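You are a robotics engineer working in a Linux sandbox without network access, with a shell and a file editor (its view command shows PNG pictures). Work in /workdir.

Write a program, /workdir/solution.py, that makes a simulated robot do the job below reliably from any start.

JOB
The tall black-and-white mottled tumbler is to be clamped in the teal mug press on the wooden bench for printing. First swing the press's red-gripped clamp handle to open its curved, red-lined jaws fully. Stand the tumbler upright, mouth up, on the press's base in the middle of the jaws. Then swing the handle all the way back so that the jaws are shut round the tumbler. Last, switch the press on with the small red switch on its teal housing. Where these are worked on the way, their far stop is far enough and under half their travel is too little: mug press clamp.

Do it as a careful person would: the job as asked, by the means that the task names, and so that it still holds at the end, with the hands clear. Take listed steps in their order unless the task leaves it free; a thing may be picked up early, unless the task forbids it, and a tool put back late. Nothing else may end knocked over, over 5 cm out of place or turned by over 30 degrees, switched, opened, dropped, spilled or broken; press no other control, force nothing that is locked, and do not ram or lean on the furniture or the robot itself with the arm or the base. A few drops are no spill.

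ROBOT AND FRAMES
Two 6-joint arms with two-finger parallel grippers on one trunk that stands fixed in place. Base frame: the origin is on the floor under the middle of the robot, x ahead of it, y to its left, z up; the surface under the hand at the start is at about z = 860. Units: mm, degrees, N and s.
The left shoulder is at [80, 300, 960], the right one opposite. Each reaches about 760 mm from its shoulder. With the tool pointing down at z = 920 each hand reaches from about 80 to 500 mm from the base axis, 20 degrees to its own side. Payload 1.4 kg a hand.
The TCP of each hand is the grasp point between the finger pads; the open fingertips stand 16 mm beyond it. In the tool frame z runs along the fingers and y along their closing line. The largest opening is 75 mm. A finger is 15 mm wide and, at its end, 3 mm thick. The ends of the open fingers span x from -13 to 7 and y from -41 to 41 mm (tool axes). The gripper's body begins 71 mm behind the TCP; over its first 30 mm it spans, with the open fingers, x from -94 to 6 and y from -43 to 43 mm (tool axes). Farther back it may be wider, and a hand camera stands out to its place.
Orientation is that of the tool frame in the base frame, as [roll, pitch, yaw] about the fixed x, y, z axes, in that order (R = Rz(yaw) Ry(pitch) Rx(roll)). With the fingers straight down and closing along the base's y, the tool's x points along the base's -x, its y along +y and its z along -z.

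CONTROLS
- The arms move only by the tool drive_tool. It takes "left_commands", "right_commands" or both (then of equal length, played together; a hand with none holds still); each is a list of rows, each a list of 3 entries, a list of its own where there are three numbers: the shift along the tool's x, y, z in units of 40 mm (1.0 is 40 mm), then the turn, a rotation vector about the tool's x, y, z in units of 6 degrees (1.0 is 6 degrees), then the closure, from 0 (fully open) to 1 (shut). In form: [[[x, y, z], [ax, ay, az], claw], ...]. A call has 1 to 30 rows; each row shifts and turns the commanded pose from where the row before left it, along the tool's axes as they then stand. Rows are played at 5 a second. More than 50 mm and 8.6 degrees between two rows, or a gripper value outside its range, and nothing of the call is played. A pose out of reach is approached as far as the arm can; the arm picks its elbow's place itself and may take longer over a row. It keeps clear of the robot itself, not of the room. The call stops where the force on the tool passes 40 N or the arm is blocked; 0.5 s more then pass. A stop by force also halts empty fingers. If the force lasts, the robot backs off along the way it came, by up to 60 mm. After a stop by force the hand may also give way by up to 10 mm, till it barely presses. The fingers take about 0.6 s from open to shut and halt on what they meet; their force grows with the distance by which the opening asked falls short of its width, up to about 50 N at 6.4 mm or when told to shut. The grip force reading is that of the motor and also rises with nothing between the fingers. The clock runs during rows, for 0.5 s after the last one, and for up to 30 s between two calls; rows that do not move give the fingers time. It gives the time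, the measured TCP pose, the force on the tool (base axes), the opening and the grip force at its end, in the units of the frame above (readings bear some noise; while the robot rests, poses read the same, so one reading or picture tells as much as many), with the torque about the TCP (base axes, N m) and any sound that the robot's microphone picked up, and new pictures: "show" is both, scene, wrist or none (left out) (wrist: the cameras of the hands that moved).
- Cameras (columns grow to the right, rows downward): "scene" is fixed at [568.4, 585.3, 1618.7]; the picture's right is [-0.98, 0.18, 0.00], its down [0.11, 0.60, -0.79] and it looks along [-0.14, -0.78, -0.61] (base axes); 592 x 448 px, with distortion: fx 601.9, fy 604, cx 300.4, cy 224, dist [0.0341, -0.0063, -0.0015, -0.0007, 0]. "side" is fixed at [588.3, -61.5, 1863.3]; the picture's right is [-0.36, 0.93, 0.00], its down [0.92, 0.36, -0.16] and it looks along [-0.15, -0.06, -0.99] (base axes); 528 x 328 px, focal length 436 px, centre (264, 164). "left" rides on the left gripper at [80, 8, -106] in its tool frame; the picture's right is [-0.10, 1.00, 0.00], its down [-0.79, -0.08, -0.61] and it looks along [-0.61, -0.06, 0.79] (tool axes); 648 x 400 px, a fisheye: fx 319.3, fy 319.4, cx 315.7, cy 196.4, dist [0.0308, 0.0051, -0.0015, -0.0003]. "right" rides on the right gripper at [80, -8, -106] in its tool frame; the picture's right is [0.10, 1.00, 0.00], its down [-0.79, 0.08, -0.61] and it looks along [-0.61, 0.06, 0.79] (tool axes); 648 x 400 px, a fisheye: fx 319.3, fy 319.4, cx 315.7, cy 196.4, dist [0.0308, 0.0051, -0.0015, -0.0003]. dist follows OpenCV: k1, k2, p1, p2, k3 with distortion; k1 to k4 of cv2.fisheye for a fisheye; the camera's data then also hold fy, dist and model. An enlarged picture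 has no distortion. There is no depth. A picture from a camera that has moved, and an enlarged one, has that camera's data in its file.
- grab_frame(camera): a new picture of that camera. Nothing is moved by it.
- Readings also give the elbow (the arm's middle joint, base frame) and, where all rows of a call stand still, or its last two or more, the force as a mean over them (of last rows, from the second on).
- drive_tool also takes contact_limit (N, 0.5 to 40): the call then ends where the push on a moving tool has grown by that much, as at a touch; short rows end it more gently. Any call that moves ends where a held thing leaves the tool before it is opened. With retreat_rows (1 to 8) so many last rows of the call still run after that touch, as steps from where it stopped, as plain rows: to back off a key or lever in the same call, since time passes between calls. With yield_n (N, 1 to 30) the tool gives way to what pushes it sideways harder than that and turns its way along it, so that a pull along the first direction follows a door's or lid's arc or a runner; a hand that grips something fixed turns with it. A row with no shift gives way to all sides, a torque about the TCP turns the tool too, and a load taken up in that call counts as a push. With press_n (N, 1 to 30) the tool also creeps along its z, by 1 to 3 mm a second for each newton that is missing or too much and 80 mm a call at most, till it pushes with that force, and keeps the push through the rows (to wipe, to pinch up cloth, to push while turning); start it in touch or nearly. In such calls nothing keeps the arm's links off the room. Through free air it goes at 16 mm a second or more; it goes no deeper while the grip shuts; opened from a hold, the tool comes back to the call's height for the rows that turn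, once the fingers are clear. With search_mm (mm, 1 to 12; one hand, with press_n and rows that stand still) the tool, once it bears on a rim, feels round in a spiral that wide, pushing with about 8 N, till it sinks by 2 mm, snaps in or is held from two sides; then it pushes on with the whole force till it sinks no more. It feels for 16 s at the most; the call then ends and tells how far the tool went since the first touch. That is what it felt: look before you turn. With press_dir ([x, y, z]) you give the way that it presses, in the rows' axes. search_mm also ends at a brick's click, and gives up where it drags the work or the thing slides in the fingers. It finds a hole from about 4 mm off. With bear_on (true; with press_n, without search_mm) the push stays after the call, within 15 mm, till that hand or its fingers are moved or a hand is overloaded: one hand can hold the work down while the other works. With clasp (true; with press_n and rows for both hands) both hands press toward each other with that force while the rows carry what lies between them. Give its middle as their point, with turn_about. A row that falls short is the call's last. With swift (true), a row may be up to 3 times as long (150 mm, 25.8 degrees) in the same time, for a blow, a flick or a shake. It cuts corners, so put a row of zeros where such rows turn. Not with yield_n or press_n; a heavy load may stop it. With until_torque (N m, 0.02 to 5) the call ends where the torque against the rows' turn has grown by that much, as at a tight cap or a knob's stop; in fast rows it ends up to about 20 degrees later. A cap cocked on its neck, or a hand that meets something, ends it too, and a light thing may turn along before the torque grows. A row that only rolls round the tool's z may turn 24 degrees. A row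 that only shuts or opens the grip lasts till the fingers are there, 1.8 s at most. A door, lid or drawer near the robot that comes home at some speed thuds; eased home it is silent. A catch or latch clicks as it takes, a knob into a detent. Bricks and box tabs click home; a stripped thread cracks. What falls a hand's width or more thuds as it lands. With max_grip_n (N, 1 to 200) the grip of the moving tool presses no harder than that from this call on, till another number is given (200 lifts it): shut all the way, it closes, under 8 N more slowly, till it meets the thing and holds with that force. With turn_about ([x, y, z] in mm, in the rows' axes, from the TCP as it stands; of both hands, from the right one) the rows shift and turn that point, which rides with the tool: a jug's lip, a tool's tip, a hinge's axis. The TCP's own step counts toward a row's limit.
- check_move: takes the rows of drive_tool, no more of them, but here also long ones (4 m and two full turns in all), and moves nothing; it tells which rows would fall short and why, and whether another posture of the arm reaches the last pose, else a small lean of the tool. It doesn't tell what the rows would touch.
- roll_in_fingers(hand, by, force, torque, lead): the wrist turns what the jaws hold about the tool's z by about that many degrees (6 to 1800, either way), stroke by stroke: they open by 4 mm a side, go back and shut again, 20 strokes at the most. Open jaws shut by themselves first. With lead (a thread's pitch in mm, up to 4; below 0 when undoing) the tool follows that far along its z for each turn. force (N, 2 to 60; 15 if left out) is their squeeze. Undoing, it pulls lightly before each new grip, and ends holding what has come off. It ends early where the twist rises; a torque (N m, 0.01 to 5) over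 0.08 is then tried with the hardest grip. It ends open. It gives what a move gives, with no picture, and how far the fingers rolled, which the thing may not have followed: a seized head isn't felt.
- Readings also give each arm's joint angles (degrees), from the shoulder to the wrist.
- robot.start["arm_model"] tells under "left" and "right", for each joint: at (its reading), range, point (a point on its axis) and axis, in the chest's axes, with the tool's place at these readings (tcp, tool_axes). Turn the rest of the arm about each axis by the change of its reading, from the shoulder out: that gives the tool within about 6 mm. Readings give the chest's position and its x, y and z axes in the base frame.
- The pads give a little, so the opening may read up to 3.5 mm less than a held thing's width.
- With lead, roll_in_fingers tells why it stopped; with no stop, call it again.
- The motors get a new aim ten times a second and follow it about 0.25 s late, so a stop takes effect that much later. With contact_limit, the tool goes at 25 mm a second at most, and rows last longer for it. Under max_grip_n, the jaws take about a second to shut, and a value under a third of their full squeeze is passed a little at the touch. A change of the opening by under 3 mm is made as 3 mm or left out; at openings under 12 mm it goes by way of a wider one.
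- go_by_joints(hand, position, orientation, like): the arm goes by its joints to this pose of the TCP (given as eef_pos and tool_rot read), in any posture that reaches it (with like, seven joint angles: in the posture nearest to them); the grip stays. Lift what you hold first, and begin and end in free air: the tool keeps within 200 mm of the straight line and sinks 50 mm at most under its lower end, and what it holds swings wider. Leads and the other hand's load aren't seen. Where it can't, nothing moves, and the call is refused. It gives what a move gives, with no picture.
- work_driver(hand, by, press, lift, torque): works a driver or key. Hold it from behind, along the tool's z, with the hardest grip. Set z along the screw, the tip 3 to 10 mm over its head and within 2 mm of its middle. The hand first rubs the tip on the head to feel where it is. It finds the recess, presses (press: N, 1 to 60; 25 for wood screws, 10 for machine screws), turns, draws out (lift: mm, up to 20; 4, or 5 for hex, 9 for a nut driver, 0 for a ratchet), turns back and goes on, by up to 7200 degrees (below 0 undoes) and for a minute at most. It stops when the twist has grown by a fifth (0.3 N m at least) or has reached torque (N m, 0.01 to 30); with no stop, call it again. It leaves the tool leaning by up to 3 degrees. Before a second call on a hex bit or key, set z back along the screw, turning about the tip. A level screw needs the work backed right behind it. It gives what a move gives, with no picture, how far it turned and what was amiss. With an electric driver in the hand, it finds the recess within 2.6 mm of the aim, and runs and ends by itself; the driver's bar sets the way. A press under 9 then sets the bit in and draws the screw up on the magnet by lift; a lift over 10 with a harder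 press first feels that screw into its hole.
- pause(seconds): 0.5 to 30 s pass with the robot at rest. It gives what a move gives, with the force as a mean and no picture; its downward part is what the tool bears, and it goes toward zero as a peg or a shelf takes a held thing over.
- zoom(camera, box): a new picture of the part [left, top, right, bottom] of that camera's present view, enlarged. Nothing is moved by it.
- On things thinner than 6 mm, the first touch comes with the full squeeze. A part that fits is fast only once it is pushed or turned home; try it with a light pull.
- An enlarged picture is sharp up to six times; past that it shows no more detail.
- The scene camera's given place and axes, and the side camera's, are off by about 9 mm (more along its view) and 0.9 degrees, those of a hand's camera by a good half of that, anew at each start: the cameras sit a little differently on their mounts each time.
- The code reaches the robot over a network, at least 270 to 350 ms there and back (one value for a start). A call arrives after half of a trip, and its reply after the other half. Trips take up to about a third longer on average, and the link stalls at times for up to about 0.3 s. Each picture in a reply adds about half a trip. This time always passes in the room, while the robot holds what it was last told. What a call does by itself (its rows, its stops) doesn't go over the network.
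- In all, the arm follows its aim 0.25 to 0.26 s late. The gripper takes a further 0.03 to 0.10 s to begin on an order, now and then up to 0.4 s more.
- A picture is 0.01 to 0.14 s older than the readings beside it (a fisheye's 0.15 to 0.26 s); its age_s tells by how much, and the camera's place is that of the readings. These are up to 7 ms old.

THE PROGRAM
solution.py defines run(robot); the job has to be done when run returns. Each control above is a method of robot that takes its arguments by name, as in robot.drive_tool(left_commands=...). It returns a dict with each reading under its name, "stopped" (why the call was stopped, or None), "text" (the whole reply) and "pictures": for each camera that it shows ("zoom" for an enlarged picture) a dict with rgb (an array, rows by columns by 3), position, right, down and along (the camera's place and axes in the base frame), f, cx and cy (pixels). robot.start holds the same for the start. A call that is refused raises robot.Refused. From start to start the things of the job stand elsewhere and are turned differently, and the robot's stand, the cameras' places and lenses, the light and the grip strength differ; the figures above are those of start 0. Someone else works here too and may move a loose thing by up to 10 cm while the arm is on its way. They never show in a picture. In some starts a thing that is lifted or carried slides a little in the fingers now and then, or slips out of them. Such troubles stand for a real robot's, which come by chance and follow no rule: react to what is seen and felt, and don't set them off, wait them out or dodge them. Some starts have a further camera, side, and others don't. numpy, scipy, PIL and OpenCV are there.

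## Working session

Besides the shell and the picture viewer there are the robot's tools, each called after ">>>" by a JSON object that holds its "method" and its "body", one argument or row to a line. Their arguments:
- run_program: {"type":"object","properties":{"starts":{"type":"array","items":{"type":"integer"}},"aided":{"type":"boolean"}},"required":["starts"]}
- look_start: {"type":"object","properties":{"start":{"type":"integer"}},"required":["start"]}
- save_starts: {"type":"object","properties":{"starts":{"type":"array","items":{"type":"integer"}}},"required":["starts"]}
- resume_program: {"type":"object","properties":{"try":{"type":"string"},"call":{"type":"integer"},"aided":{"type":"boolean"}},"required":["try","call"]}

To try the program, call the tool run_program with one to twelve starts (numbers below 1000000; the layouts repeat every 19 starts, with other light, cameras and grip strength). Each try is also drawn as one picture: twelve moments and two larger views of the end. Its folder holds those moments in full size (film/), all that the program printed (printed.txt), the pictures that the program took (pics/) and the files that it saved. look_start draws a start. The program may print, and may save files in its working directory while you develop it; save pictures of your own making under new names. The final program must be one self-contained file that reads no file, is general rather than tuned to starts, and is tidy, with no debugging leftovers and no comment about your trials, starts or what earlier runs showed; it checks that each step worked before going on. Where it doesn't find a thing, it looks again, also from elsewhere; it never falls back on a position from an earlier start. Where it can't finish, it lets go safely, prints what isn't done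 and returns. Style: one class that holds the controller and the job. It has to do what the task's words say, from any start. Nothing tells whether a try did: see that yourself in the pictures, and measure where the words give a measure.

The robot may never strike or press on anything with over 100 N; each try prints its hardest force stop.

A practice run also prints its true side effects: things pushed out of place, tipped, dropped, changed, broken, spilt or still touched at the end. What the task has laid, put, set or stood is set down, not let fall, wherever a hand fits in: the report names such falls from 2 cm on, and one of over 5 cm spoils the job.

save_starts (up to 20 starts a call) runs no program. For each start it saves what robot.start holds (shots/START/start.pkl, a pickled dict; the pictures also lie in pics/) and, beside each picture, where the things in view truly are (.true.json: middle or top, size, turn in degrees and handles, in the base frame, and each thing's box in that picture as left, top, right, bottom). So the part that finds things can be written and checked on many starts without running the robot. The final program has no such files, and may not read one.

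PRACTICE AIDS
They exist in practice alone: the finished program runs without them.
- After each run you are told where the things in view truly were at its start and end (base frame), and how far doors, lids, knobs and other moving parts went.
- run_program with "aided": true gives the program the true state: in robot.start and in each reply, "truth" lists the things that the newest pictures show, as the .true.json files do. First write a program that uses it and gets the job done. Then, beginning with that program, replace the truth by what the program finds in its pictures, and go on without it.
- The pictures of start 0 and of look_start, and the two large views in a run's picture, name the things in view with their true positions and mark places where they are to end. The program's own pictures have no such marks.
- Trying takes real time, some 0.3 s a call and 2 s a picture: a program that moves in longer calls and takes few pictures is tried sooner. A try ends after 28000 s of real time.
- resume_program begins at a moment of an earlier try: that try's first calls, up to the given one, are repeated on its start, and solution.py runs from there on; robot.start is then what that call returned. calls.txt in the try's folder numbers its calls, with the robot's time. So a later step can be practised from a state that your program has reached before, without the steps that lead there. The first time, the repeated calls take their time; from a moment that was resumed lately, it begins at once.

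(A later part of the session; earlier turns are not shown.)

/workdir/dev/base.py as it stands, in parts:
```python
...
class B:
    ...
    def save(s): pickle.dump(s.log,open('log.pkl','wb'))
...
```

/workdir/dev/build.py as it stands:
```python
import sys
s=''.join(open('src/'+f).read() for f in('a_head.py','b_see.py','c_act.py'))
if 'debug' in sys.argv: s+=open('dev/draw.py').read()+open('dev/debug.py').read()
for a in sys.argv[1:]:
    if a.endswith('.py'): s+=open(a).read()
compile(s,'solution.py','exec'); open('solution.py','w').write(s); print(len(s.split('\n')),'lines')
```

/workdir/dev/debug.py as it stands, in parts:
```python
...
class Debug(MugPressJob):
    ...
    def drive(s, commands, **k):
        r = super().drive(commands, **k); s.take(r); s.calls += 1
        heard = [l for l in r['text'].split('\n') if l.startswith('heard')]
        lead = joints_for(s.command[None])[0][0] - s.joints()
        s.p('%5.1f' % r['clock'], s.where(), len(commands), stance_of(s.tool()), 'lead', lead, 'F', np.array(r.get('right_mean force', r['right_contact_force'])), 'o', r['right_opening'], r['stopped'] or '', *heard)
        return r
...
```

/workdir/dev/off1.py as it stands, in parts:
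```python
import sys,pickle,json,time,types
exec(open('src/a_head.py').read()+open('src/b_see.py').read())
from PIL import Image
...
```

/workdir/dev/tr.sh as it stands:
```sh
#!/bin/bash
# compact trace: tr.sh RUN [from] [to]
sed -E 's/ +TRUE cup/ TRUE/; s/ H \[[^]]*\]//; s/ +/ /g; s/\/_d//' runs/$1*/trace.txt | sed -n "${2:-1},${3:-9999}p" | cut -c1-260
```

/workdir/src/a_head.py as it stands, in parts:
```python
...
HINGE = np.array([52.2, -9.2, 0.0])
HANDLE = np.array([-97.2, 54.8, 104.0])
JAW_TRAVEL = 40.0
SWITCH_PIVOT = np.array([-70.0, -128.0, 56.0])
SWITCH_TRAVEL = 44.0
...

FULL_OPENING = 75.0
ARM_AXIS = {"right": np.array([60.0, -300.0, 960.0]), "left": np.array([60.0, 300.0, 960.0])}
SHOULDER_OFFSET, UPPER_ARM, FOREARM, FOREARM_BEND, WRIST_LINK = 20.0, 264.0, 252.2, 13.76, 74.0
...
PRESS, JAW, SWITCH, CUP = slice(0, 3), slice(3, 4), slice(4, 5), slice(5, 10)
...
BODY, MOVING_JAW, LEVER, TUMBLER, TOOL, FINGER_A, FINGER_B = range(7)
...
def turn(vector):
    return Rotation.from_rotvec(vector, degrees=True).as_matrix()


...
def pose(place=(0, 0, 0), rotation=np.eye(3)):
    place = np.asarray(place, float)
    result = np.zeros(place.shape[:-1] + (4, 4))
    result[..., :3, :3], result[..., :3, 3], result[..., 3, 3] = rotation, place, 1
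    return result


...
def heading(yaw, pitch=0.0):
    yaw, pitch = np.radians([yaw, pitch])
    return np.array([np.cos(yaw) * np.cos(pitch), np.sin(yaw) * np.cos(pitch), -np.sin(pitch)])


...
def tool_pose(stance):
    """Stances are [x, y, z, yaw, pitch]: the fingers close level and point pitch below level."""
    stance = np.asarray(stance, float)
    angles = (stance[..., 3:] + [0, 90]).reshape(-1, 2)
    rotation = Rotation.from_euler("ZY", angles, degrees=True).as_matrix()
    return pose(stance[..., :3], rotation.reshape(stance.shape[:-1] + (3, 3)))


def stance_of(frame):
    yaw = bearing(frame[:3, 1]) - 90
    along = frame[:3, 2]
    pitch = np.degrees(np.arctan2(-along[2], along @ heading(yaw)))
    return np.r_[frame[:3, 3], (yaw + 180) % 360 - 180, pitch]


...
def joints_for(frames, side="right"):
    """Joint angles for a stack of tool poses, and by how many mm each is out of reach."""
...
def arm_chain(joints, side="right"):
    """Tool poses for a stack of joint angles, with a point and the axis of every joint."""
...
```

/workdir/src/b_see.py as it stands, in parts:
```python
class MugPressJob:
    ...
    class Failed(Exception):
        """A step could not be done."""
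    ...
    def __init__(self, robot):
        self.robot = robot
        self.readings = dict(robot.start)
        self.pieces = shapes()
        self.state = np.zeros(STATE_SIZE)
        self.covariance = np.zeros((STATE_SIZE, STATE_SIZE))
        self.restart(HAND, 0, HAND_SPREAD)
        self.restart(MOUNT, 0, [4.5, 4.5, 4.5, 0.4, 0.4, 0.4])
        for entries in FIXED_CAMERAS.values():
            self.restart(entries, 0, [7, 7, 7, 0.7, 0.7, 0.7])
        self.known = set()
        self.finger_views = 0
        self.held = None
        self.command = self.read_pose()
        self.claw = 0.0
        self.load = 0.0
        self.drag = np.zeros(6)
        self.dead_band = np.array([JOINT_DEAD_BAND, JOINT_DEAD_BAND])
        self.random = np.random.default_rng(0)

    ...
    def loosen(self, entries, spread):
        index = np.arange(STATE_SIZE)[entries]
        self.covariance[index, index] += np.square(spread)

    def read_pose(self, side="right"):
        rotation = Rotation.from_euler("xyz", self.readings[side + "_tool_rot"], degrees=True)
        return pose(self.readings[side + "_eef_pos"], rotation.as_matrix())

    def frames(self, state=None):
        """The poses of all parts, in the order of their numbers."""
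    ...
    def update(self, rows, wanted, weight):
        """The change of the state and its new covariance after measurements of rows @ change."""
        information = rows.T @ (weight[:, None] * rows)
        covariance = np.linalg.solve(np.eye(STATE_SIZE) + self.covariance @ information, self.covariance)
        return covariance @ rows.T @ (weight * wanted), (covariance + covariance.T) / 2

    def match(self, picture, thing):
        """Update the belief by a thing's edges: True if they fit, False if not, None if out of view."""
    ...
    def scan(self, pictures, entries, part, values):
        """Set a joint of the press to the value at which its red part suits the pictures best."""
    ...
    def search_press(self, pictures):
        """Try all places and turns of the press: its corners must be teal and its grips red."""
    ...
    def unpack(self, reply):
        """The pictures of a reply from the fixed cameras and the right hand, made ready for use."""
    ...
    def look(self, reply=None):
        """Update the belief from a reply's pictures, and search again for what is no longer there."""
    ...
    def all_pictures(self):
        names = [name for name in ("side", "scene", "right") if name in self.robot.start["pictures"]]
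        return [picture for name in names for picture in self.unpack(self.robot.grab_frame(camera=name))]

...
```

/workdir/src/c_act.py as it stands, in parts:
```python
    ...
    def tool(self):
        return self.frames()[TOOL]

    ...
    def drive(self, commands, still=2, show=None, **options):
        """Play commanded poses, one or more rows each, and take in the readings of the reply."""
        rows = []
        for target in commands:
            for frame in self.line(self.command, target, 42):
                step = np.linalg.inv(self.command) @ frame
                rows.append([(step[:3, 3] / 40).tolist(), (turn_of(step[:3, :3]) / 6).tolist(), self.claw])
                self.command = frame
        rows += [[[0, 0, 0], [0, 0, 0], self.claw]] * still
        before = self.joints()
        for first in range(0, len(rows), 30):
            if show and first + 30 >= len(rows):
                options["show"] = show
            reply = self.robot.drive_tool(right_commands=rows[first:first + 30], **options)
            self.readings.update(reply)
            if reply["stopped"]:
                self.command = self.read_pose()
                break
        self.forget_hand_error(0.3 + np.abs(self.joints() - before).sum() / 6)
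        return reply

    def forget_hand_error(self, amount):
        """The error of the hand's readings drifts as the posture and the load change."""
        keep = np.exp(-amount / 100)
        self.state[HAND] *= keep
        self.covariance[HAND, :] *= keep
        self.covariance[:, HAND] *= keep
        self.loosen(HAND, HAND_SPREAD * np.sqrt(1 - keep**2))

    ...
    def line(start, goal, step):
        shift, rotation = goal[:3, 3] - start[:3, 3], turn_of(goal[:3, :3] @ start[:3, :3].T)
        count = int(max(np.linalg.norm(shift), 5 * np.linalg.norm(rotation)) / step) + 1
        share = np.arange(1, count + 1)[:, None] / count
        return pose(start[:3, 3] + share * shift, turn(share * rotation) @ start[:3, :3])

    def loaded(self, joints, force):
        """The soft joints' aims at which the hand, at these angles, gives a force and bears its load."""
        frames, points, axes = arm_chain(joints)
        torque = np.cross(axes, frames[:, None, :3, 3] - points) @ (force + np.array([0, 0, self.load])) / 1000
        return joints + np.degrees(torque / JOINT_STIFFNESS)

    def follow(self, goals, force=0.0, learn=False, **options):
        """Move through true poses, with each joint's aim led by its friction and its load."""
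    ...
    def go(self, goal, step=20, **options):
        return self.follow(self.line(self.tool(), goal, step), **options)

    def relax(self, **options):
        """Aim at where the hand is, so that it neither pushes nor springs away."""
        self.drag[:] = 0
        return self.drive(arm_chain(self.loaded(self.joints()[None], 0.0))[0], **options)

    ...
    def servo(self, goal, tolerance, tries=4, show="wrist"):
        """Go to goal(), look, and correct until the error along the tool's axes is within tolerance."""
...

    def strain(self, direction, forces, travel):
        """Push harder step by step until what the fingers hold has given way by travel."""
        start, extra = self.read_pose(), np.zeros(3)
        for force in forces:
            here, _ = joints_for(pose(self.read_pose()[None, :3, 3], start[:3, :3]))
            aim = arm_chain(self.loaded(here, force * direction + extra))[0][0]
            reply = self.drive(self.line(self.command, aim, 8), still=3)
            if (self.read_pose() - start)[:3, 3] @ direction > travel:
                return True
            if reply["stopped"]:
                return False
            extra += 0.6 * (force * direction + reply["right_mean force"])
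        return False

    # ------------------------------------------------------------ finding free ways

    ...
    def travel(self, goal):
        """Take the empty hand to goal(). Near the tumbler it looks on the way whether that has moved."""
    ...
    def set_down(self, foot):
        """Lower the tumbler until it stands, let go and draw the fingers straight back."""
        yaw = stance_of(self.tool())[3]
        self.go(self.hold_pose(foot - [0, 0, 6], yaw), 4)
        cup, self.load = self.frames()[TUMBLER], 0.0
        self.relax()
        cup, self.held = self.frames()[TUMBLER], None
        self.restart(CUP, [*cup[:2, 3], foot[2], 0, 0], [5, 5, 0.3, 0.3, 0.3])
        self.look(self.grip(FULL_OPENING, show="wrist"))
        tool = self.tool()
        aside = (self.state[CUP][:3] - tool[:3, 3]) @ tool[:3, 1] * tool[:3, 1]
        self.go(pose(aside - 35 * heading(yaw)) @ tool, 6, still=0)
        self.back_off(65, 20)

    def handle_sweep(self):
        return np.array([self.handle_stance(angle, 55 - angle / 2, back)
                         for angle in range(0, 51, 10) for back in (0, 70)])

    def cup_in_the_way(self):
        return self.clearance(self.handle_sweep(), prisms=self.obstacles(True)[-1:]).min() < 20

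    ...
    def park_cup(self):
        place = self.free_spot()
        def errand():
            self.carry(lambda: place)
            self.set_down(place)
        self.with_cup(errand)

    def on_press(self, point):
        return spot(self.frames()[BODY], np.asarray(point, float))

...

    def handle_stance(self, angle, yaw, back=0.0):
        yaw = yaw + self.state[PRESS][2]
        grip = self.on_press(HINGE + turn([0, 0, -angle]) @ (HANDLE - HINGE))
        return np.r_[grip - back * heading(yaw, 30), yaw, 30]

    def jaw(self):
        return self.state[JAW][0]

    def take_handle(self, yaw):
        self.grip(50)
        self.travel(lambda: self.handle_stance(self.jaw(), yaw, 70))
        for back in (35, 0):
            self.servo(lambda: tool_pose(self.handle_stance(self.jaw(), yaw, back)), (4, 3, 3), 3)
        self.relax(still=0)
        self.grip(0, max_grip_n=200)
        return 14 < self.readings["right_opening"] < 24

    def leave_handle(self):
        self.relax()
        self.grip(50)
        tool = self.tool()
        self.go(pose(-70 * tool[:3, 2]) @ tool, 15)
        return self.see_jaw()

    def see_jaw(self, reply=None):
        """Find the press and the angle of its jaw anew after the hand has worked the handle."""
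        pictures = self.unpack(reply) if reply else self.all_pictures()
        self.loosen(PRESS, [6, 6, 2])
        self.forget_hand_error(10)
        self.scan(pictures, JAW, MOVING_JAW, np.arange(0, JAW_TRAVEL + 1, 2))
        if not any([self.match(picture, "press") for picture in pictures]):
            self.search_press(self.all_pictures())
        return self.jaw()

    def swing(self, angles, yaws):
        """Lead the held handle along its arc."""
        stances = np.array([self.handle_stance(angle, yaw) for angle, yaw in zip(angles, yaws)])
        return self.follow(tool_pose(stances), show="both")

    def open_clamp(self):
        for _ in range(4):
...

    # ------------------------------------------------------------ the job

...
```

```bash
cd /workdir && python - <<'E'
s=open('src/c_act.py').read()
def rep(a,b,cnt=1):
    global s
    assert s.count(a)>=1,a
    s=s.replace(a,b)
rep('''            if reply["stopped"]:
                self.command = self.read_pose()
                break
''','''            if reply["stopped"]:
                # After a stop the arm aims at where it comes to rest.
                self.readings.update(self.robot.drive_tool(right_commands=[rest] * 4))
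                self.command = self.read_pose()
                reply = dict(reply, pictures={})
                break
''')
rep('''        rows += [[[0, 0, 0], [0, 0, 0], self.claw]] * still
''','''        rest = [[0, 0, 0], [0, 0, 0], self.claw]
        rows += [rest] * still
''')
a=s.index("    def strain(self"); b=s.index("    # ------------------------------------------------------------ finding free ways")
s=s[:a]+'''    def strain(self, direction, forces, given_way):
        """Push harder step by step until given_way() sees in a reply that the part has moved."""
        start, extra = self.read_pose(), np.zeros(3)
        for force in forces:
            here, _ = joints_for(pose(self.read_pose()[None, :3, 3], start[:3, :3]))
            aim = arm_chain(self.loaded(here, force * direction + extra))[0][0]
            reply = self.drive(self.line(self.command, aim, 8), still=3, show="both")
            if given_way(reply) or reply["stopped"]:
                return
            extra += 0.6 * (force * direction + reply["right_mean force"])

'''+s[b:]
a=s.index("    def handle_stance(self"); b=s.index("    # ------------------------------------------------------------ the job")
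s=s[:a]+'''    def handle_stance(self, angle, yaw, back=0.0):
        yaw = yaw + self.state[PRESS][2]
        grip = self.on_press(HINGE + turn([0, 0, -angle]) @ (HANDLE - HINGE))
        return np.r_[grip - back * heading(yaw), yaw, 30]

    def pushing_stance(self, angle, back=0.0):
        """The tips of the nearly shut fingers cradle the handle's grip from behind."""
        return self.handle_stance(angle, 58 - 0.6 * angle, 24 + back)

    def jaw(self):
        return self.state[JAW][0]

    def see_jaw(self, reply):
        """Find the press and the angle of its jaw anew after the hand has worked the handle."""
        pictures = self.unpack(reply) or self.all_pictures()
        self.loosen(PRESS, [4, 4, 1.5])
        self.forget_hand_error(10)
        self.scan(pictures, JAW, MOVING_JAW, np.arange(0, JAW_TRAVEL + 1, 2))
        if not any([self.match(picture, "press") for picture in pictures]):
            self.search_press(self.all_pictures())
        return self.jaw()

    def leave_handle(self):
        away = -70 * heading(stance_of(self.tool())[3])
        return self.see_jaw(self.go(pose(away) @ self.tool(), 15, show="both"))

    def open_clamp(self):
        for _ in range(6):
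            if self.cup_in_the_way():
                self.park_cup()
                continue
            self.grip(FORK_OPENING)
            self.travel(lambda: self.pushing_stance(self.jaw(), 55))
            if self.cup_in_the_way():
                continue
            for back in (25, 6):
                self.servo(lambda: tool_pose(self.pushing_stance(self.jaw(), back)), (4, 1.5, 3), 3)
            if self.jaw() < 7:
                # Pushing partly downward keeps the loose press from sliding.
                self.go(tool_pose(self.pushing_stance(0, -2)), 3)
                self.strain(heading(62 + self.state[PRESS][2], 22), [10, 17, 22, 25, 28, 31, 33, 35, 37],
                            lambda reply: self.see_jaw(reply) > 7)
            if self.jaw() > 7:
                self.follow(tool_pose([self.pushing_stance(a) for a in np.linspace(self.jaw(), JAW_TRAVEL + 6, 14)]))
            self.relax()
            if self.leave_handle() > JAW_TRAVEL - 1.5:
                return
        raise self.Failed("the jaws did not open fully")

    def shut_clamp(self):
        for _ in range(3):
            self.grip(50)
            self.travel(lambda: self.handle_stance(self.jaw(), 30, 70))
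            for back in (35, 0):
                self.servo(lambda: tool_pose(self.handle_stance(self.jaw(), 30, back)), (4, 3, 4), 3)
            self.relax(still=0)
            self.grip(0, max_grip_n=200)
            if 14 < self.readings["right_opening"] < 24:
                self.follow(tool_pose([self.handle_stance(a, 30) for a in np.linspace(self.jaw(), -4, 20)]))
            self.relax()
            self.grip(50)
            if self.leave_handle() < 1.2:
                return
        raise self.Failed("the jaws did not shut")

    # ------------------------------------------------------------ the switch

    def switch_pose(self, back, rise=0.0):
        """The hand on its side, with the tip of its lower finger under the switch's lever."""
        rotation = tool_pose([0, 0, 0, self.state[PRESS][2] + 35, 10])[:3, :3] @ turn([0, 0, 90])
        tip = self.on_press(SWITCH_PIVOT + [-9 - back, 3, rise - 19])
        return pose(tip - rotation @ [1, -FULL_OPENING / 2, 16], rotation)

    def switch_is_on(self, reply):
        pictures = self.unpack(reply) or self.all_pictures()
        self.forget_hand_error(5)
        self.match(pictures[-1], "press")
        self.scan(pictures[-1:], SWITCH, LEVER, np.arange(0, SWITCH_TRAVEL + 1, 4))
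        return self.state[SWITCH][0] > SWITCH_TRAVEL - 10

    def switch_on(self):
        def before_switch():
            return np.r_[self.on_press([-165, -135, 125]), self.state[PRESS][2] + 10, 25]
        self.grip(FULL_OPENING)
        self.travel(before_switch)
        for _ in range(3):
            self.look(self.go(self.switch_pose(55), 30, show="both"))
            for back in (20, 0):
                self.servo(lambda: self.switch_pose(back), (2.5, 3, 2.5))
            self.go(self.switch_pose(0, 8), 3)
            self.strain(heading(self.state[PRESS][2] + 180, -68), [4, 7, 10, 13, 16, 19, 22, 25], self.switch_is_on)
            self.relax()
            on = self.switch_is_on(self.go(pose(-45 * heading(self.state[PRESS][2])) @ self.tool(), 10, show="wrist"))
            if on:
                break
        self.go(tool_pose(before_switch()), 30)
        if not on:
            raise self.Failed("the switch did not go on")

'''+s[b:]
rep('''        return np.array([self.handle_stance(angle, 55 - angle / 2, back)
                         for angle in range(0, 51, 10) for back in (0, 70)])''','''        return np.array([self.pushing_stance(angle, back) for angle in range(0, 51, 10) for back in (0, 70)])''')
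rep('''        cup, self.load = self.frames()[TUMBLER], 0.0
''','''        self.load = 0.0
''')
open('src/c_act.py','w').write(s)
s=open('src/a_head.py').read()
rep("FULL_OPENING = 75.0\n","FULL_OPENING, FORK_OPENING = 75.0, 13.0\n")
open('src/a_head.py','w').write(s)
s=open('src/b_see.py').read()
rep("        pictures = self.unpack(reply) if reply else self.all_pictures()\n","        pictures = self.unpack(reply or {}) or self.all_pictures()\n")
open('src/b_see.py','w').write(s)
s=open('dev/debug.py').read()
rep("'o', r['right_opening'],","'o', r['right_opening'], 'g', r['right_gripper_force'],")
open('dev/debug.py','w').write(s)
E
python dev/build.py debug
```

```text
1189 lines
```

>>> {"method": "run_program", "body": {
  "starts": [0,9],
  "aided": true
}}

```text
start 0: the program ran to its end; ended at 265 s after 110 calls; force stops 0; side effects: none; picture: runs/011_start0/film.png
truly, at the start (base frame, mm): mug press clamp middle [663.0, -125.0, 928.0], turned to 0.0 degrees (shut 0.0, open 40.0); tall tumbler middle [467.0, -26.0, 965.0], turned -40.0 degrees; mug press cuff top [690.0, -160.0, 882.0], turned -90.0 degrees; mug press power switch middle [610.0, -288.0, 912.0], turned to -0.0 degrees (shut 0.0, open 44.0); jar candle middle [547.0, 412.0, 900.0], turned -12.0 degrees; badge blank middle [490.0, 100.0, 864.0], turned 90.0 degrees; craft paint bottle middle [635.0, 370.0, 907.0], turned -160.0 degrees; badge blank middle [565.0, 100.0, 864.0], turned 90.0 degrees; craft bench column 3 top drawer middle [592.0, 275.0, 706.0], slid to 0.0 (shut 0.0, open 410.0); craft bench column 4 top drawer middle [597.0, -171.0, 727.0], slid to 0.0 (shut 0.0, open 410.0); badge press middle [685.0, 230.0, 922.0], turned -90.0 degrees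; badge blank middle [640.0, 100.0, 864.0], turned 90.0 degrees; mug press middle [710.0, -200.0, 935.0], turned -90.0 degrees; tag engraver start button middle [614.0, 550.0, 913.0], slid to -0.0 (shut 0.0, open 3.0); pet tag middle [480.0, 660.0, 861.0], turned -90.0 degrees; craft bench column 4 second drawer middle [597.0, -171.0, 580.0], slid to 0.0 (shut 0.0, open 410.0)
truly, at the end (base frame, mm): mug press clamp middle [676.0, -113.0, 928.0], turned to 0.0 degrees (shut 0.0, open 40.0); tall tumbler middle [533.0, 14.0, 965.0], turned -37.0 degrees; mug press cuff top [700.0, -149.0, 882.0], turned -94.0 degrees; mug press power switch middle [612.0, -271.0, 912.0], turned to -0.0 degrees (shut 0.0, open 44.0); badge blank middle [490.0, 100.0, 864.0], turned 90.0 degrees; jar candle middle [547.0, 412.0, 900.0], turned -12.0 degrees; badge blank middle [565.0, 100.0, 864.0], turned 90.0 degrees; craft paint bottle middle [635.0, 370.0, 907.0], turned -160.0 degrees; badge blank middle [640.0, 100.0, 864.0], turned 90.0 degrees; craft bench column 3 top drawer middle [592.0, 275.0, 706.0], slid to 0.0 (shut 0.0, open 410.0); badge press middle [685.0, 230.0, 922.0], turned -90.0 degrees; craft bench column 4 top drawer middle [597.0, -171.0, 727.0], slid to 0.0 (shut 0.0, open 410.0); tag engraver start button middle [614.0, 550.0, 913.0], slid to -0.0 (shut 0.0, open 3.0); twine spool middle [717.0, 389.0, 890.0], turned -154.0 degrees; mug press middle [717.0, -191.0, 935.0], turned -94.0 degrees; pet tag middle [480.0, 660.0, 861.0], turned -90.0 degrees
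truly, parts that move: mug press clamp turns from 0 (shut) to 40 (open) degrees: 0 at the start, 0 to 3.5 on the way, 0 at the end; mug press power switch turns from 0 (shut) to 44 (open) degrees: -0 at the start, -0 to -0 on the way, -0 at the end; craft bench column 3 top drawer slides from 0 (shut) to 410 (open) mm: 0 at the start, 0 to 0 on the way, 0 at the end; craft bench column 4 top drawer slides from 0 (shut) to 410 (open) mm: 0 at the start, 0 to 0 on the way, 0 at the end; tag engraver start button slides from 0 (shut) to 3 (open) mm: -0 at the start, -0 to -0 on the way, -0 at the end; craft bench column 4 second drawer slides from 0 (shut) to 410 (open) mm: 0 at the start, 0 to 0 on the way, 0 at the end; badge press lever turns from 0 (shut) to 65 (open) degrees: -0 at the start, -0 to -0 on the way, -0 at the end
Stopped: the jaws did not open fully. Not done: open the jaws; stand the tumbler in the jaws; shut the jaws; switch the press on; take the hand clear.
t 264.3 pics 114

start 9: the program ran to its end; ended at 238 s after 84 calls; force stops 0; side effects: none; picture: runs/011_start9/film.png
truly, at the start (base frame, mm): mug press clamp middle [663.0, -125.0, 928.0], turned to 0.0 degrees (shut 0.0, open 40.0); tall tumbler middle [440.0, -239.0, 965.0], turned 79.0 degrees; mug press cuff top [690.0, -160.0, 882.0], turned -90.0 degrees; mug press power switch middle [610.0, -288.0, 912.0], turned to -0.0 degrees (shut 0.0, open 44.0); jar candle middle [547.0, 412.0, 900.0], turned -12.0 degrees; badge blank middle [490.0, 100.0, 864.0], turned 90.0 degrees; mug press middle [710.0, -200.0, 935.0], turned -90.0 degrees; craft bench column 4 top drawer middle [597.0, -171.0, 727.0], slid to 0.0 (shut 0.0, open 410.0); craft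 paint bottle middle [635.0, 370.0, 907.0], turned -160.0 degrees; badge blank middle [565.0, 100.0, 864.0], turned 90.0 degrees; craft bench column 3 top drawer middle [592.0, 275.0, 706.0], slid to 0.0 (shut 0.0, open 410.0); badge press middle [685.0, 230.0, 922.0], turned -90.0 degrees; badge blank middle [640.0, 100.0, 864.0], turned 90.0 degrees; tag engraver start button middle [614.0, 550.0, 913.0], slid to -0.0 (shut 0.0, open 3.0); twine spool middle [717.0, 389.0, 890.0], turned -154.0 degrees; craft bench column 4 second drawer middle [597.0, -171.0, 580.0], slid to 0.0 (shut 0.0, open 410.0)
truly, at the end (base frame, mm): mug press clamp middle [663.0, -125.0, 928.0], turned to 0.0 degrees (shut 0.0, open 40.0); tall tumbler middle [690.0, -166.0, 987.0], turned 83.0 degrees; mug press cuff top [690.0, -160.0, 882.0], turned -90.0 degrees; mug press power switch middle [610.0, -287.0, 920.0], turned to 44.0 degrees (shut 0.0, open 44.0); jar candle middle [547.0, 412.0, 900.0], turned -12.0 degrees; badge blank middle [490.0, 100.0, 864.0], turned 90.0 degrees; craft paint bottle middle [635.0, 370.0, 907.0], turned -160.0 degrees; badge blank middle [565.0, 100.0, 864.0], turned 90.0 degrees; craft bench column 3 top drawer middle [592.0, 275.0, 706.0], slid to 0.0 (shut 0.0, open 410.0); badge press middle [685.0, 230.0, 922.0], turned -90.0 degrees; badge blank middle [640.0, 100.0, 864.0], turned 90.0 degrees; tag engraver start button middle [614.0, 550.0, 913.0], slid to -0.0 (shut 0.0, open 3.0); twine spool middle [717.0, 389.0, 890.0], turned -154.0 degrees; pet tag middle [480.0, 660.0, 861.0], turned -90.0 degrees; badge press lever middle [741.0, 230.0, 1084.0], turned to -0.0 degrees (shut 0.0, open 65.0); mug press middle [710.0, -200.0, 935.0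], turned -90.0 degrees
truly, parts that move: mug press clamp turns from 0 (shut) to 40 (open) degrees: 0 at the start, 0 to 40 on the way, 0 at the end; mug press power switch turns from 0 (shut) to 44 (open) degrees: -0 at the start, -0 to 44 on the way, 44 at the end; craft bench column 4 top drawer slides from 0 (shut) to 410 (open) mm: 0 at the start, 0 to 0 on the way, 0 at the end; craft bench column 3 top drawer slides from 0 (shut) to 410 (open) mm: 0 at the start, 0 to 0 on the way, 0 at the end; tag engraver start button slides from 0 (shut) to 3 (open) mm: -0 at the start, -0 to -0 on the way, -0 at the end; craft bench column 4 second drawer slides from 0 (shut) to 410 (open) mm: 0 at the start, 0 to 0 on the way, 0 at the end; badge press lever turns from 0 (shut) to 65 (open) degrees: -0 at the start, -0 to -0 on the way, -0 at the end
The tumbler is clamped in the press, and the press is on.
t 237.8 pics 88
```

```bash
cd /workdir && dev/tr.sh 011_start0 | grep -n "" | sed -E 's/cup \[.*TRUE.*press/press/' | awk '/strain/{f=1} f' | head -64
```

```text
50: 75.5 open_clam/strain 4 [ 579.1 -124.8 953.5 57.2 31.8] lead [ 2. 0.7 0.3 -2.2 -2.7 0.6] F [-3.7 -6.2 0.7] o 13.0 g 1.2 
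51: 33sc[p:+0.84/215] 34ri[p:+0.88/130] P [ 690.4 -161.1 -0.3 0.2 0. ] press [690.0, -160.0] 0.0 jaw 0.3 sw -0.0
52: 79.1 open_clam/strain 5 [ 579.3 -122.9 928.2 56. 33.5] lead [ 3.7 0.9 -0.2 -1.8 -5.9 0.9] F [-1.4 -9.4 1.2] o 13.2 g 2.9 
53: 35sc[p:+0.89/218] 36ri[p:+0.71/106] P [ 690.2 -160.7 -0.3 0.3 0. ] press [690.0, -160.0] 0.0 jaw 0.4 sw -0.0
54: 82.6 open_clam/strain 5 [ 582.3 -117.4 901.9 55.5 33.7] lead [ 4.8 1.7 0.5 -3.6 -7.2 0.8] F [ -3.2 -13.6 5.3] o 13.5 g 4.6 
55: 37sc[p:+0.87/219] 38ri[p:-0.48/90] P [ 690.4 -160.7 -0.4 0.4 0. ] press [690.0, -160.0] 0.0 jaw 0.7 sw -0.0
56: 85.9 open_clam/strain 4 [ 584.7 -110.7 895.1 55.7 32.1] lead [ 6.3 4.2 0.1 -7.2 -6.4 0.1] F [-13. -21.3 12.2] o 14.3 g 8.3 
57: 39sc[p:+0.89/212] 40ri[p:-0.38/89] P [ 690.2 -160.8 -0.3 1.7 0. ] press [690.0, -160.0] 0.0 jaw 1.7 sw -0.0
58: 88.9 open_clam/strain 2 [ 589.4 -101.1 884.5 56.6 30.8] lead [ 6.8 3.1 -0.8 -5.7 -7.1 0.9] F [-10.7 -21.6 8.5] o 14.3 g 8.8 
59: 41sc[p:+0.87/219] 42ri[p:-0.45/58] P [ 690.2 -160.6 -0.3 3.8 0. ] press [690.0, -160.0] 0.0 jaw 3.5 sw -0.0
60: 92.6 open_clam/strain 3 [595.5 -93.9 880.6 54.7 31.9] lead [ 7.4 4.6 0.1 -8.7 -9.7 -0. ] F [ -8.7 -22.3 15.7] o 15.1 g 15.0 
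61: 43sc[p:+0.68/221] 44ri[p:-0.38/48] P [ 691.6 -155.3 -0.4 6.7 0. ] press [697.0, -153.0] -3.0 jaw 0.9 sw -0.0
62: 96.2 open_clam/strain 5 [600.9 -85.9 881. 54.3 32.1] lead [ 8. 4.2 -0.8 -14.8 -11. -0.8] F [-16.9 -26.2 13.9] o 15.1 g 14.5 
63: 45sc[p:+0.64/226] 46ri[p:-0.23/47] P [ 691.7 -152.6 -0.2 10. 0. ] press [700.0, -150.0] -4.0 jaw 1.1 sw -0.0
64: 99.5 open_clam 14 [578.7 -92.9 930.5 51.7 34.5] lead [0. 0. 0. 0. 0. 0.] F [-1.2 0.5 0. ] o 12.2 g 0.0 stopped in row 4 (right hand): the held thing left the tool; the commanded pose is now the measured one heard: click
65:102.6 open_clam/relax 1 [578.7 -92.9 930.5 51.7 34.5] lead [ 0. -0. 0. -0. 0. 0.] F [ 0.1 -0.4 0.4] o 12.2 g 0.0 
66:104.9 open_clam/leave_han 5 [ 536.8 -147. 928.8 52. 34.3] lead [-0.2 -1. 0.9 -0.2 -0. -0. ] F [ 5.7 1. -0.2] o 12.2 g 0.0 
67: 47sc[p:+0.71/279] 48ri[p:+0.60/145] 49si[] 50sc[] 51ri[] P [ 699. -150.5 -3. 2.7 0. ] press [700.0, -149.0] -4.0 jaw 0.0 sw -0.0
68:110.8 open_clam/park_cup/pick_cup/grip 0 [ 532.3 -148.7 927.1 53.6 34.7] lead [-0.2 -0.8 0.4 0.5 -0.1 -0.2] F [ 5. 0.8 -0.2] o 74.8 g 0.1 
69: route 9 gap 51 39 39 top 976 [368.7 -56. 974.9 38.3 15. ]
70:114.4 open_clam/park_cup/pick_cup/travel 6 [ 416.6 -106. 968.2 41.8 21.7] lead [ 0.5 -0.9 0.3 0.8 1. 0.3] F [4.1 0.6 0.8] o 74.8 g 0.0 
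71: 52sc[p:+0.84/285 c:+0.88/107] 53ri[p:+0.58/226 c:+0.83/70] P [ 699.7 -150.9 -3.8 0.9 0. ] press [700.0, -149.0] -4.0 jaw 0.0 sw -0.0
72: route 4 gap 43 39 39 top 975 [367.9 -56.1 975. 38.4 15. ]
73:118.5 open_clam/park_cup/pick_cup/travel 4 [368.3 -56.1 971. 38.7 14.5] lead [ 0.5 -0.2 -0.2 1.7 0.9 0.8] F [-0.1 -1.5 2.9] o 74.8 g 0.1 
74: 54sc[p:+0.86/285 c:+0.88/112] 55ri[p:+0.62/198 c:+0.76/63] P [ 699.7 -150.7 -3.9 0.6 0. ] press [700.0, -149.0] -4.0 jaw 0.0 sw -0.0
75:121.1 m/park_cup/pick_cup/close_in_/servo 2 [375.7 -50. 970.2 38.3 15. ] lead [ 0.2 -0.1 -1.1 2. 0.3 0.6] F [-2.9 -3.3 -0.9] o 74.8 g 0.1 
76: 56ri[p:+0.61/201 c:+0.74/62] P [ 699.7 -150.7 -3.9 0.6 0. ] press [700.0, -149.0] -4.0 jaw 0.0 sw -0.0
77:124.0 m/park_cup/pick_cup/close_in_/servo 6 [416. -17.5 979. 38.6 14.1] lead [ 0.1 0.3 -0.7 1.8 0.1 0.6] F [-3.7 -2.6 -0.6] o 74.8 g 0.0 
78: 57ri[p:+0.74/148 c:+0.83/47] P [ 699.7 -150.8 -4. 0.6 0. ] press [700.0, -149.0] -4.0 jaw 0.0 sw -0.0
79:126.5 m/park_cup/pick_cup/close_in_/servo 4 [445.6 7.3 978.5 38.7 14. ] lead [ 0.2 0.5 -1.1 2.6 0.7 0.6] F [-3.2 -3.6 -0.1] o 74.8 g 0.1 
80: 58ri[p:+0.73/117 c:?0.00/0] P [ 699.7 -150.7 -3.9 0.6 0. ] press [700.0, -149.0] -4.0 jaw 0.0 sw -0.0
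81:128.0 m/park_cup/pick_cup/close_in_/relax 1 [446.9 8.2 982. 38.9 13.1] lead [-0. 0. 0.1 0.9 0.1 0.4] F [4.1 0.8 1.5] o 74.8 g 0.1 
82:130.5 am/park_cup/pick_cup/close_in_/grip 0 [447.2 8. 982.1 38.7 13.1] lead [-0. 0. 0.1 0.9 -0.1 0.3] F [1.1 0.3 0.5] o 65.6 g 49.9 
83:132.3 open_clam/park_cup/carry/servo 2 [ 449.9 8.4 1002.9 38.7 12.1] lead [-0. -1.4 -1.6 -0.6 0.1 0.5] F [ 0.9 0.5 -5.5] o 65.6 g 49.5 
84: 59sc[p:+0.84/284 c:+0.83/72] 60ri[p:+0.98/64 c:?0.00/0] P [ 699.7 -150.7 -4. 0.5 0. ] press [700.0, -149.0] -4.0 jaw 0.0 sw -0.0
85:134.6 open_clam/park_cup/carry/servo 1 [447.9 7.9 996.3 38.9 13.4] lead [ 0.2 -1.2 -0.5 -0.9 0.7 0. ] F [ 2.5 1.1 -1.9] o 65.6 g 49.7 
86: 61sc[p:+0.85/284 c:+0.83/72] 62ri[p:+0.92/75 c:?0.00/0] P [ 699.7 -150.7 -4. 0.4 0. ] press [700.0, -149.0] -4.0 jaw 0.0 sw -0.0
87: route 3 gap 70 70 70 top 990 [480.1 11.1 990. 36.5 15. ]
88:138.3 open_clam/park_cup/carry 3 [ 482.3 13.3 1003.7 36.3 12.6] lead [-0.2 -0. -1.7 -1.1 0.2 0.5] F [-4.1 -1.9 -1.5] o 65.6 g 50.1 
89: 63sc[p:+0.84/285 c:+0.84/77] 64ri[p:+0.90/60 c:?0.00/0] P [ 699.7 -151. -4.1 0.4 0. ] press [700.0, -149.0] -4.0 jaw 0.0 sw -0.0
90:141.8 open_clam/park_cup/set_down 7 [484.3 15.1 983.4 36.7 11.8] lead [-0.3 -0.2 -0.5 -2.1 -0.1 0. ] F [-1.5 -0.1 0.5] o 65.6 g 49.6 
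91:143.2 open_clam/park_cup/set_down/relax 1 [483.6 16.1 982.5 36.9 11.9] lead [-0.1 -0.1 -0. 0. 0.1 0. ] F [0.4 0.8 0.1] o 65.6 g 49.9 
92:145.5 open_clam/park_cup/set_down/grip 0 [483.9 16.5 984. 36.9 11.5] lead [-0.1 -0.1 -0. 0.4 0.1 0.1] F [ 0.2 -0.1 0.2] o 75.1 g 0.0 
93: 65ri[p:+0.86/73 c:?0.00/0] P [ 699.7 -150.8 -4.1 0.4 0. ] press [700.0, -149.0] -4.0 jaw 0.0 sw -0.0
94:147.9 open_clam/park_cup/set_down 6 [455.2 -3.5 983.1 36.7 10.9] lead [ 0.2 -0.8 0. 1. 0.5 0.3] F [ 3.7 3.2 -0.3] o 75.1 g 0.1 
95:149.9 pen_clam/park_cup/set_down/back_off 4 [400.9 -43.3 977.6 36.7 11.4] lead [ 0.2 -0.7 -0.2 2.3 0.4 0.4] F [ 3.5 2.2 -1.6] o 75.1 g 0.1 
96: 66sc[p:+0.86/284 c:+0.87/112] 67ri[p:+0.64/179 c:+0.78/67] 68si[] 69sc[] 70ri[] P [ 699.5 -150.7 -4.2 0.3 0. ] press [700.0, -149.0] -4.0 jaw 0.0 sw -0.0
97:155.0 open_clam/park_cup/pick_cup/grip 0 [400.6 -44. 977. 36.5 11.5] lead [ 0.2 -0.7 -0.2 2.3 0.3 0.4] F [ 2.6 1.8 -1. ] o 75.1 g 0.1 
98: route 3 gap 40 39 39 top 976 [404. -44.1 975. 36.7 15. ]
99:158.0 open_clam/park_cup/pick_cup/travel 3 [403.9 -45.4 972.2 36.6 15.2] lead [-0.1 -0.6 -1.1 2.3 0.1 0.2] F [-1.2 0.5 -3.9] o 75.1 g 0.2 
100: 71sc[p:+0.86/284 c:+0.87/112] 72ri[p:+0.64/189 c:+0.73/66] P [ 699.6 -150.8 -4.2 0.3 0. ] press [700.0, -149.0] -4.0 jaw 0.0 sw -0.0
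101:160.5 m/park_cup/pick_cup/close_in_/servo 2 [411.3 -40.1 967.9 36.3 15.9] lead [ 0. 0.3 -1.3 2.1 0.1 0.5] F [-3.6 -2.6 -0.1] o 75.1 g 0.0 
102: 73ri[p:+0.62/193 c:+0.75/63] P [ 699.6 -150.7 -4.2 0.3 0. ] press [700.0, -149.0] -4.0 jaw 0.0 sw -0.0
103:163.4 m/park_cup/pick_cup/close_in_/servo 6 [451.4 -7.5 977.2 36.9 15. ] lead [ 0.3 0.8 -0.9 1.5 0.5 0.5] F [-3.2 -3.5 -0.2] o 75.1 g 0.1 
104: 74ri[p:+0.73/145 c:+0.85/47] P [ 699.6 -150.3 -4.1 0.3 0. ] press [700.0, -149.0] -4.0 jaw 0.0 sw -0.0
105:165.9 m/park_cup/pick_cup/close_in_/servo 4 [483.1 17.9 977.2 36.9 14.7] lead [ 0.1 0.8 -0.8 1.6 0.3 0.1] F [-3.6 -3.8 -0.2] o 75.1 g 0.1 
106: 75ri[p:+0.69/93 c:?0.00/0] P [ 699.6 -150.3 -4.1 0.3 0. ] press [700.0, -149.0] -4.0 jaw 0.0 sw -0.0
107:167.3 m/park_cup/pick_cup/close_in_/relax 1 [484.6 18.3 979.6 37.1 14.1] lead [ 0.1 0. -0. 0.8 0.1 0.3] F [1.7 0.7 0. ] o 75.1 g 0.1 
108:169.8 am/park_cup/pick_cup/close_in_/grip 0 [485. 17.6 979.8 37. 14.1] lead [ 0.1 0. -0. 0.8 0.1 0.2] F [ 0.8 0.8 -0.2] o 65.3 g 50.4 
109:171.7 open_clam/park_cup/carry/servo 2 [ 486.4 18. 1001.8 37. 12.8] lead [-0. -1.2 -1.8 -0.7 0.3 0.4] F [ 0. 0.1 -5.4] o 65.3 g 49.9 
110: 76sc[p:+0.84/284 c:+0.88/75] 77ri[p:+1.00/47 c:?0.00/0] P [ 699.7 -150.4 -4.1 0.3 0. ] press [700.0, -149.0] -4.0 jaw 0.0 sw -0.0
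111:173.9 open_clam/park_cup/carry/servo 1 [486.8 17.1 999.1 37.1 13.7] lead [-0.2 -0. -1.9 -0.8 0.3 0.6] F [-4.5 -3. -3.6] o 65.3 g 50.2 
112: 78sc[p:+0.83/284 c:+0.84/75] 79ri[p:+1.00/50 c:?0.00/0] P [ 699.7 -150.4 -4.2 0.3 0. ] press [700.0, -149.0] -4.0 jaw 0.0 sw -0.0
113: route 3 gap 70 70 70 top 990 [506.9 13.7 990. 35.1 15. ]
```

```bash
cd /workdir && dev/tr.sh 011_start9 | sed -E 's/ P \[.*TRUE.*press/press/' | grep -A1 -E "strain|open_clam [0-9]|shut_clam [0-9]" | cut -c1-170
```

```text
 77.9 open_clam 3 [ 585.3 -126.3 960.2 57.4 30.9] lead [ 0.4 0.5 -0.4 -0.7 0.2 0.3] F [-9.2 -2.4 -0.2] o 13.3 g 0.6 
 80.3 open_clam/strain 4 [ 584.6 -124.3 951. 57.5 31.6] lead [ 2.2 0.5 -0.1 -2.5 -2.6 0.3] F [-4. -6.7 0.6] o 12.8 g 2.6 
 32sc[p:+0.90/196] 33ri[p:+0.86/133]press [690.0, -160.0] 0.0 jaw 0.3 sw -0.0
 83.8 open_clam/strain 5 [ 584.1 -122.8 925.1 56.2 33.9] lead [ 3.6 1. -0.7 -2.7 -6.3 0.6] F [ 1.2 -10.1 1.9] o 13.0 g 3.5 
 34sc[p:+0.88/202] 35ri[p:+0.68/130]press [690.0, -160.0] 0.0 jaw 0.5 sw -0.0
 87.2 open_clam/strain 4 [ 587.8 -118.3 903.8 55.9 33.4] lead [ 4.5 2.2 -0.5 -6.5 -6.6 0.3] F [ -6.5 -14.3 6.6] o 13.3 g 4.9 
 36sc[p:+0.86/213] 37ri[p:+0.54/102]press [690.0, -160.0] 0.0 jaw 1.0 sw -0.0
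 90.7 open_clam/strain 4 [ 590.9 -112.6 894.6 56.5 31.7] lead [ 6.2 3.6 -1. -8.5 -5.9 0.2] F [-18.4 -21.2 9.7] o 14.2 g 10.9 
 38sc[p:+0.84/226] 39ri[p:-0.49/63]press [690.0, -160.0] 0.0 jaw 1.8 sw -0.0
 93.8 open_clam/strain 5 [589.1 -57. 890.7 62.9 28.5] lead [0. 0. 0. 0. 0. 0.] F [ 4.4 1.4 -0.7] o 12.5 g 0.0 stopped in row 5 (right hand): the held thing left the tool;
 40si[p:+0.79/357] 41sc[p:+0.80/220] 42ri[p:+0.51/57]press [690.0, -160.0] 0.0 jaw 14.5 sw -0.0
103.2 open_clam 14 [655.3 -36.4 942.8 29.9 36.9] lead [ 0.3 -0.4 1.1 -6.2 1.1 0.1] F [-5.2 -3. 0.1] o 12.8 g 1.3 
104.7 open_clam/relax 1 [653.4 -37.3 937.9 29.8 37.7] lead [ 0.1 -0.1 -0.5 -0.2 0.3 -0.2] F [-5.1 -2.1 -1.7] o 12.5 g 0.1 
--
191.9 shut_clam 20 [ 599.7 -108.9 959.6 29.9 29.8] lead [-0.5 -1.3 1.4 0.5 0.5 -0.9] F [ 8.8 5.1 -0.3] o 19.4 g 60.3 heard: click
193.4 shut_clam/relax 1 [ 599.8 -108.4 959.5 29.9 29.8] lead [-0. -0.1 0.1 -0. -0. -0.1] F [-1.1 0.9 0.2] o 19.4 g 59.7 
--
221.0 switch_on/strain 2 [ 610.1 -291.2 941.3 -59. 115.2] lead [ 0.2 -1.1 -0.4 -1.5 -0.6 0.4] F [-2.4 1. -2.2] o 75.1 g 0.1 
 82sc[] 83ri[p:+0.94/111]press [690.0, -160.0] 0.0 jaw 0.0 sw 1.0
224.1 switch_on/strain 4 [ 604. -285.5 954.9 -57.4 123.6] lead [ 0.5 -2.2 -0.4 -2.6 -1.5 0.8] F [ 3.2 -1.8 -5.5] o 75.1 g 0.1 heard: click
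 84sc[] 85ri[p:+0.71/118]press [690.0, -160.0] 0.0 jaw 0.0 sw 44.0
```

```bash
cd /workdir && ls runs/011_start9/pics | grep right.png | tr '\n' ' ' | cut -c1-600; ls runs/011_start9/film; python - <<'E'
from PIL import Image
import glob
a=Image.open('runs/011_start9/v033_right.png'); b=Image.open('runs/011_start9/v085_right.png')
c=Image.open('runs/011_start9/v032_scene.png').crop((200,120,500,320)).resize((648,432),Image.LANCZOS)
d=Image.open('runs/011_start9/v084_scene.png').crop((200,80,500,280)).resize((648,432),Image.LANCZOS)
m=Image.new('RGB',(1296,832)); m.paste(a,(0,0)); m.paste(b,(648,0)); m.paste(c,(0,400)); m.paste(d,(648,400)); m.save('/tmp/m.png')
E
```

```text
000_right.png 003_right.png 005_right.png 006_right.png 007_right.png 008_right.png 009_right.png 011_right.png 015_right.png 016_right.png 017_right.png 020_right.png 023_right.png 025_right.png 026_right.png 027_right.png 028_right.png 029_right.png 032_right.png 033_right.png 034_right.png 035_right.png 036_right.png 040_right.png 044_right.png 046_right.png 047_right.png 048_right.png 049_right.png 050_right.png 052_right.png 055_right.png 056_right.png 057_right.png 058_right.png 059_right.png 062_right.png 065_right.png 068_right.png 070_right.png 071_right.png 072_right.png 073_right.pn
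00_0s.png
01_19s.png
02_39s.png
03_64s.png
04_84s.png
05_97s.png
06_115s.png
07_143s.png
08_163s.png
09_184s.png
10_211s.png
11_238s.png
```

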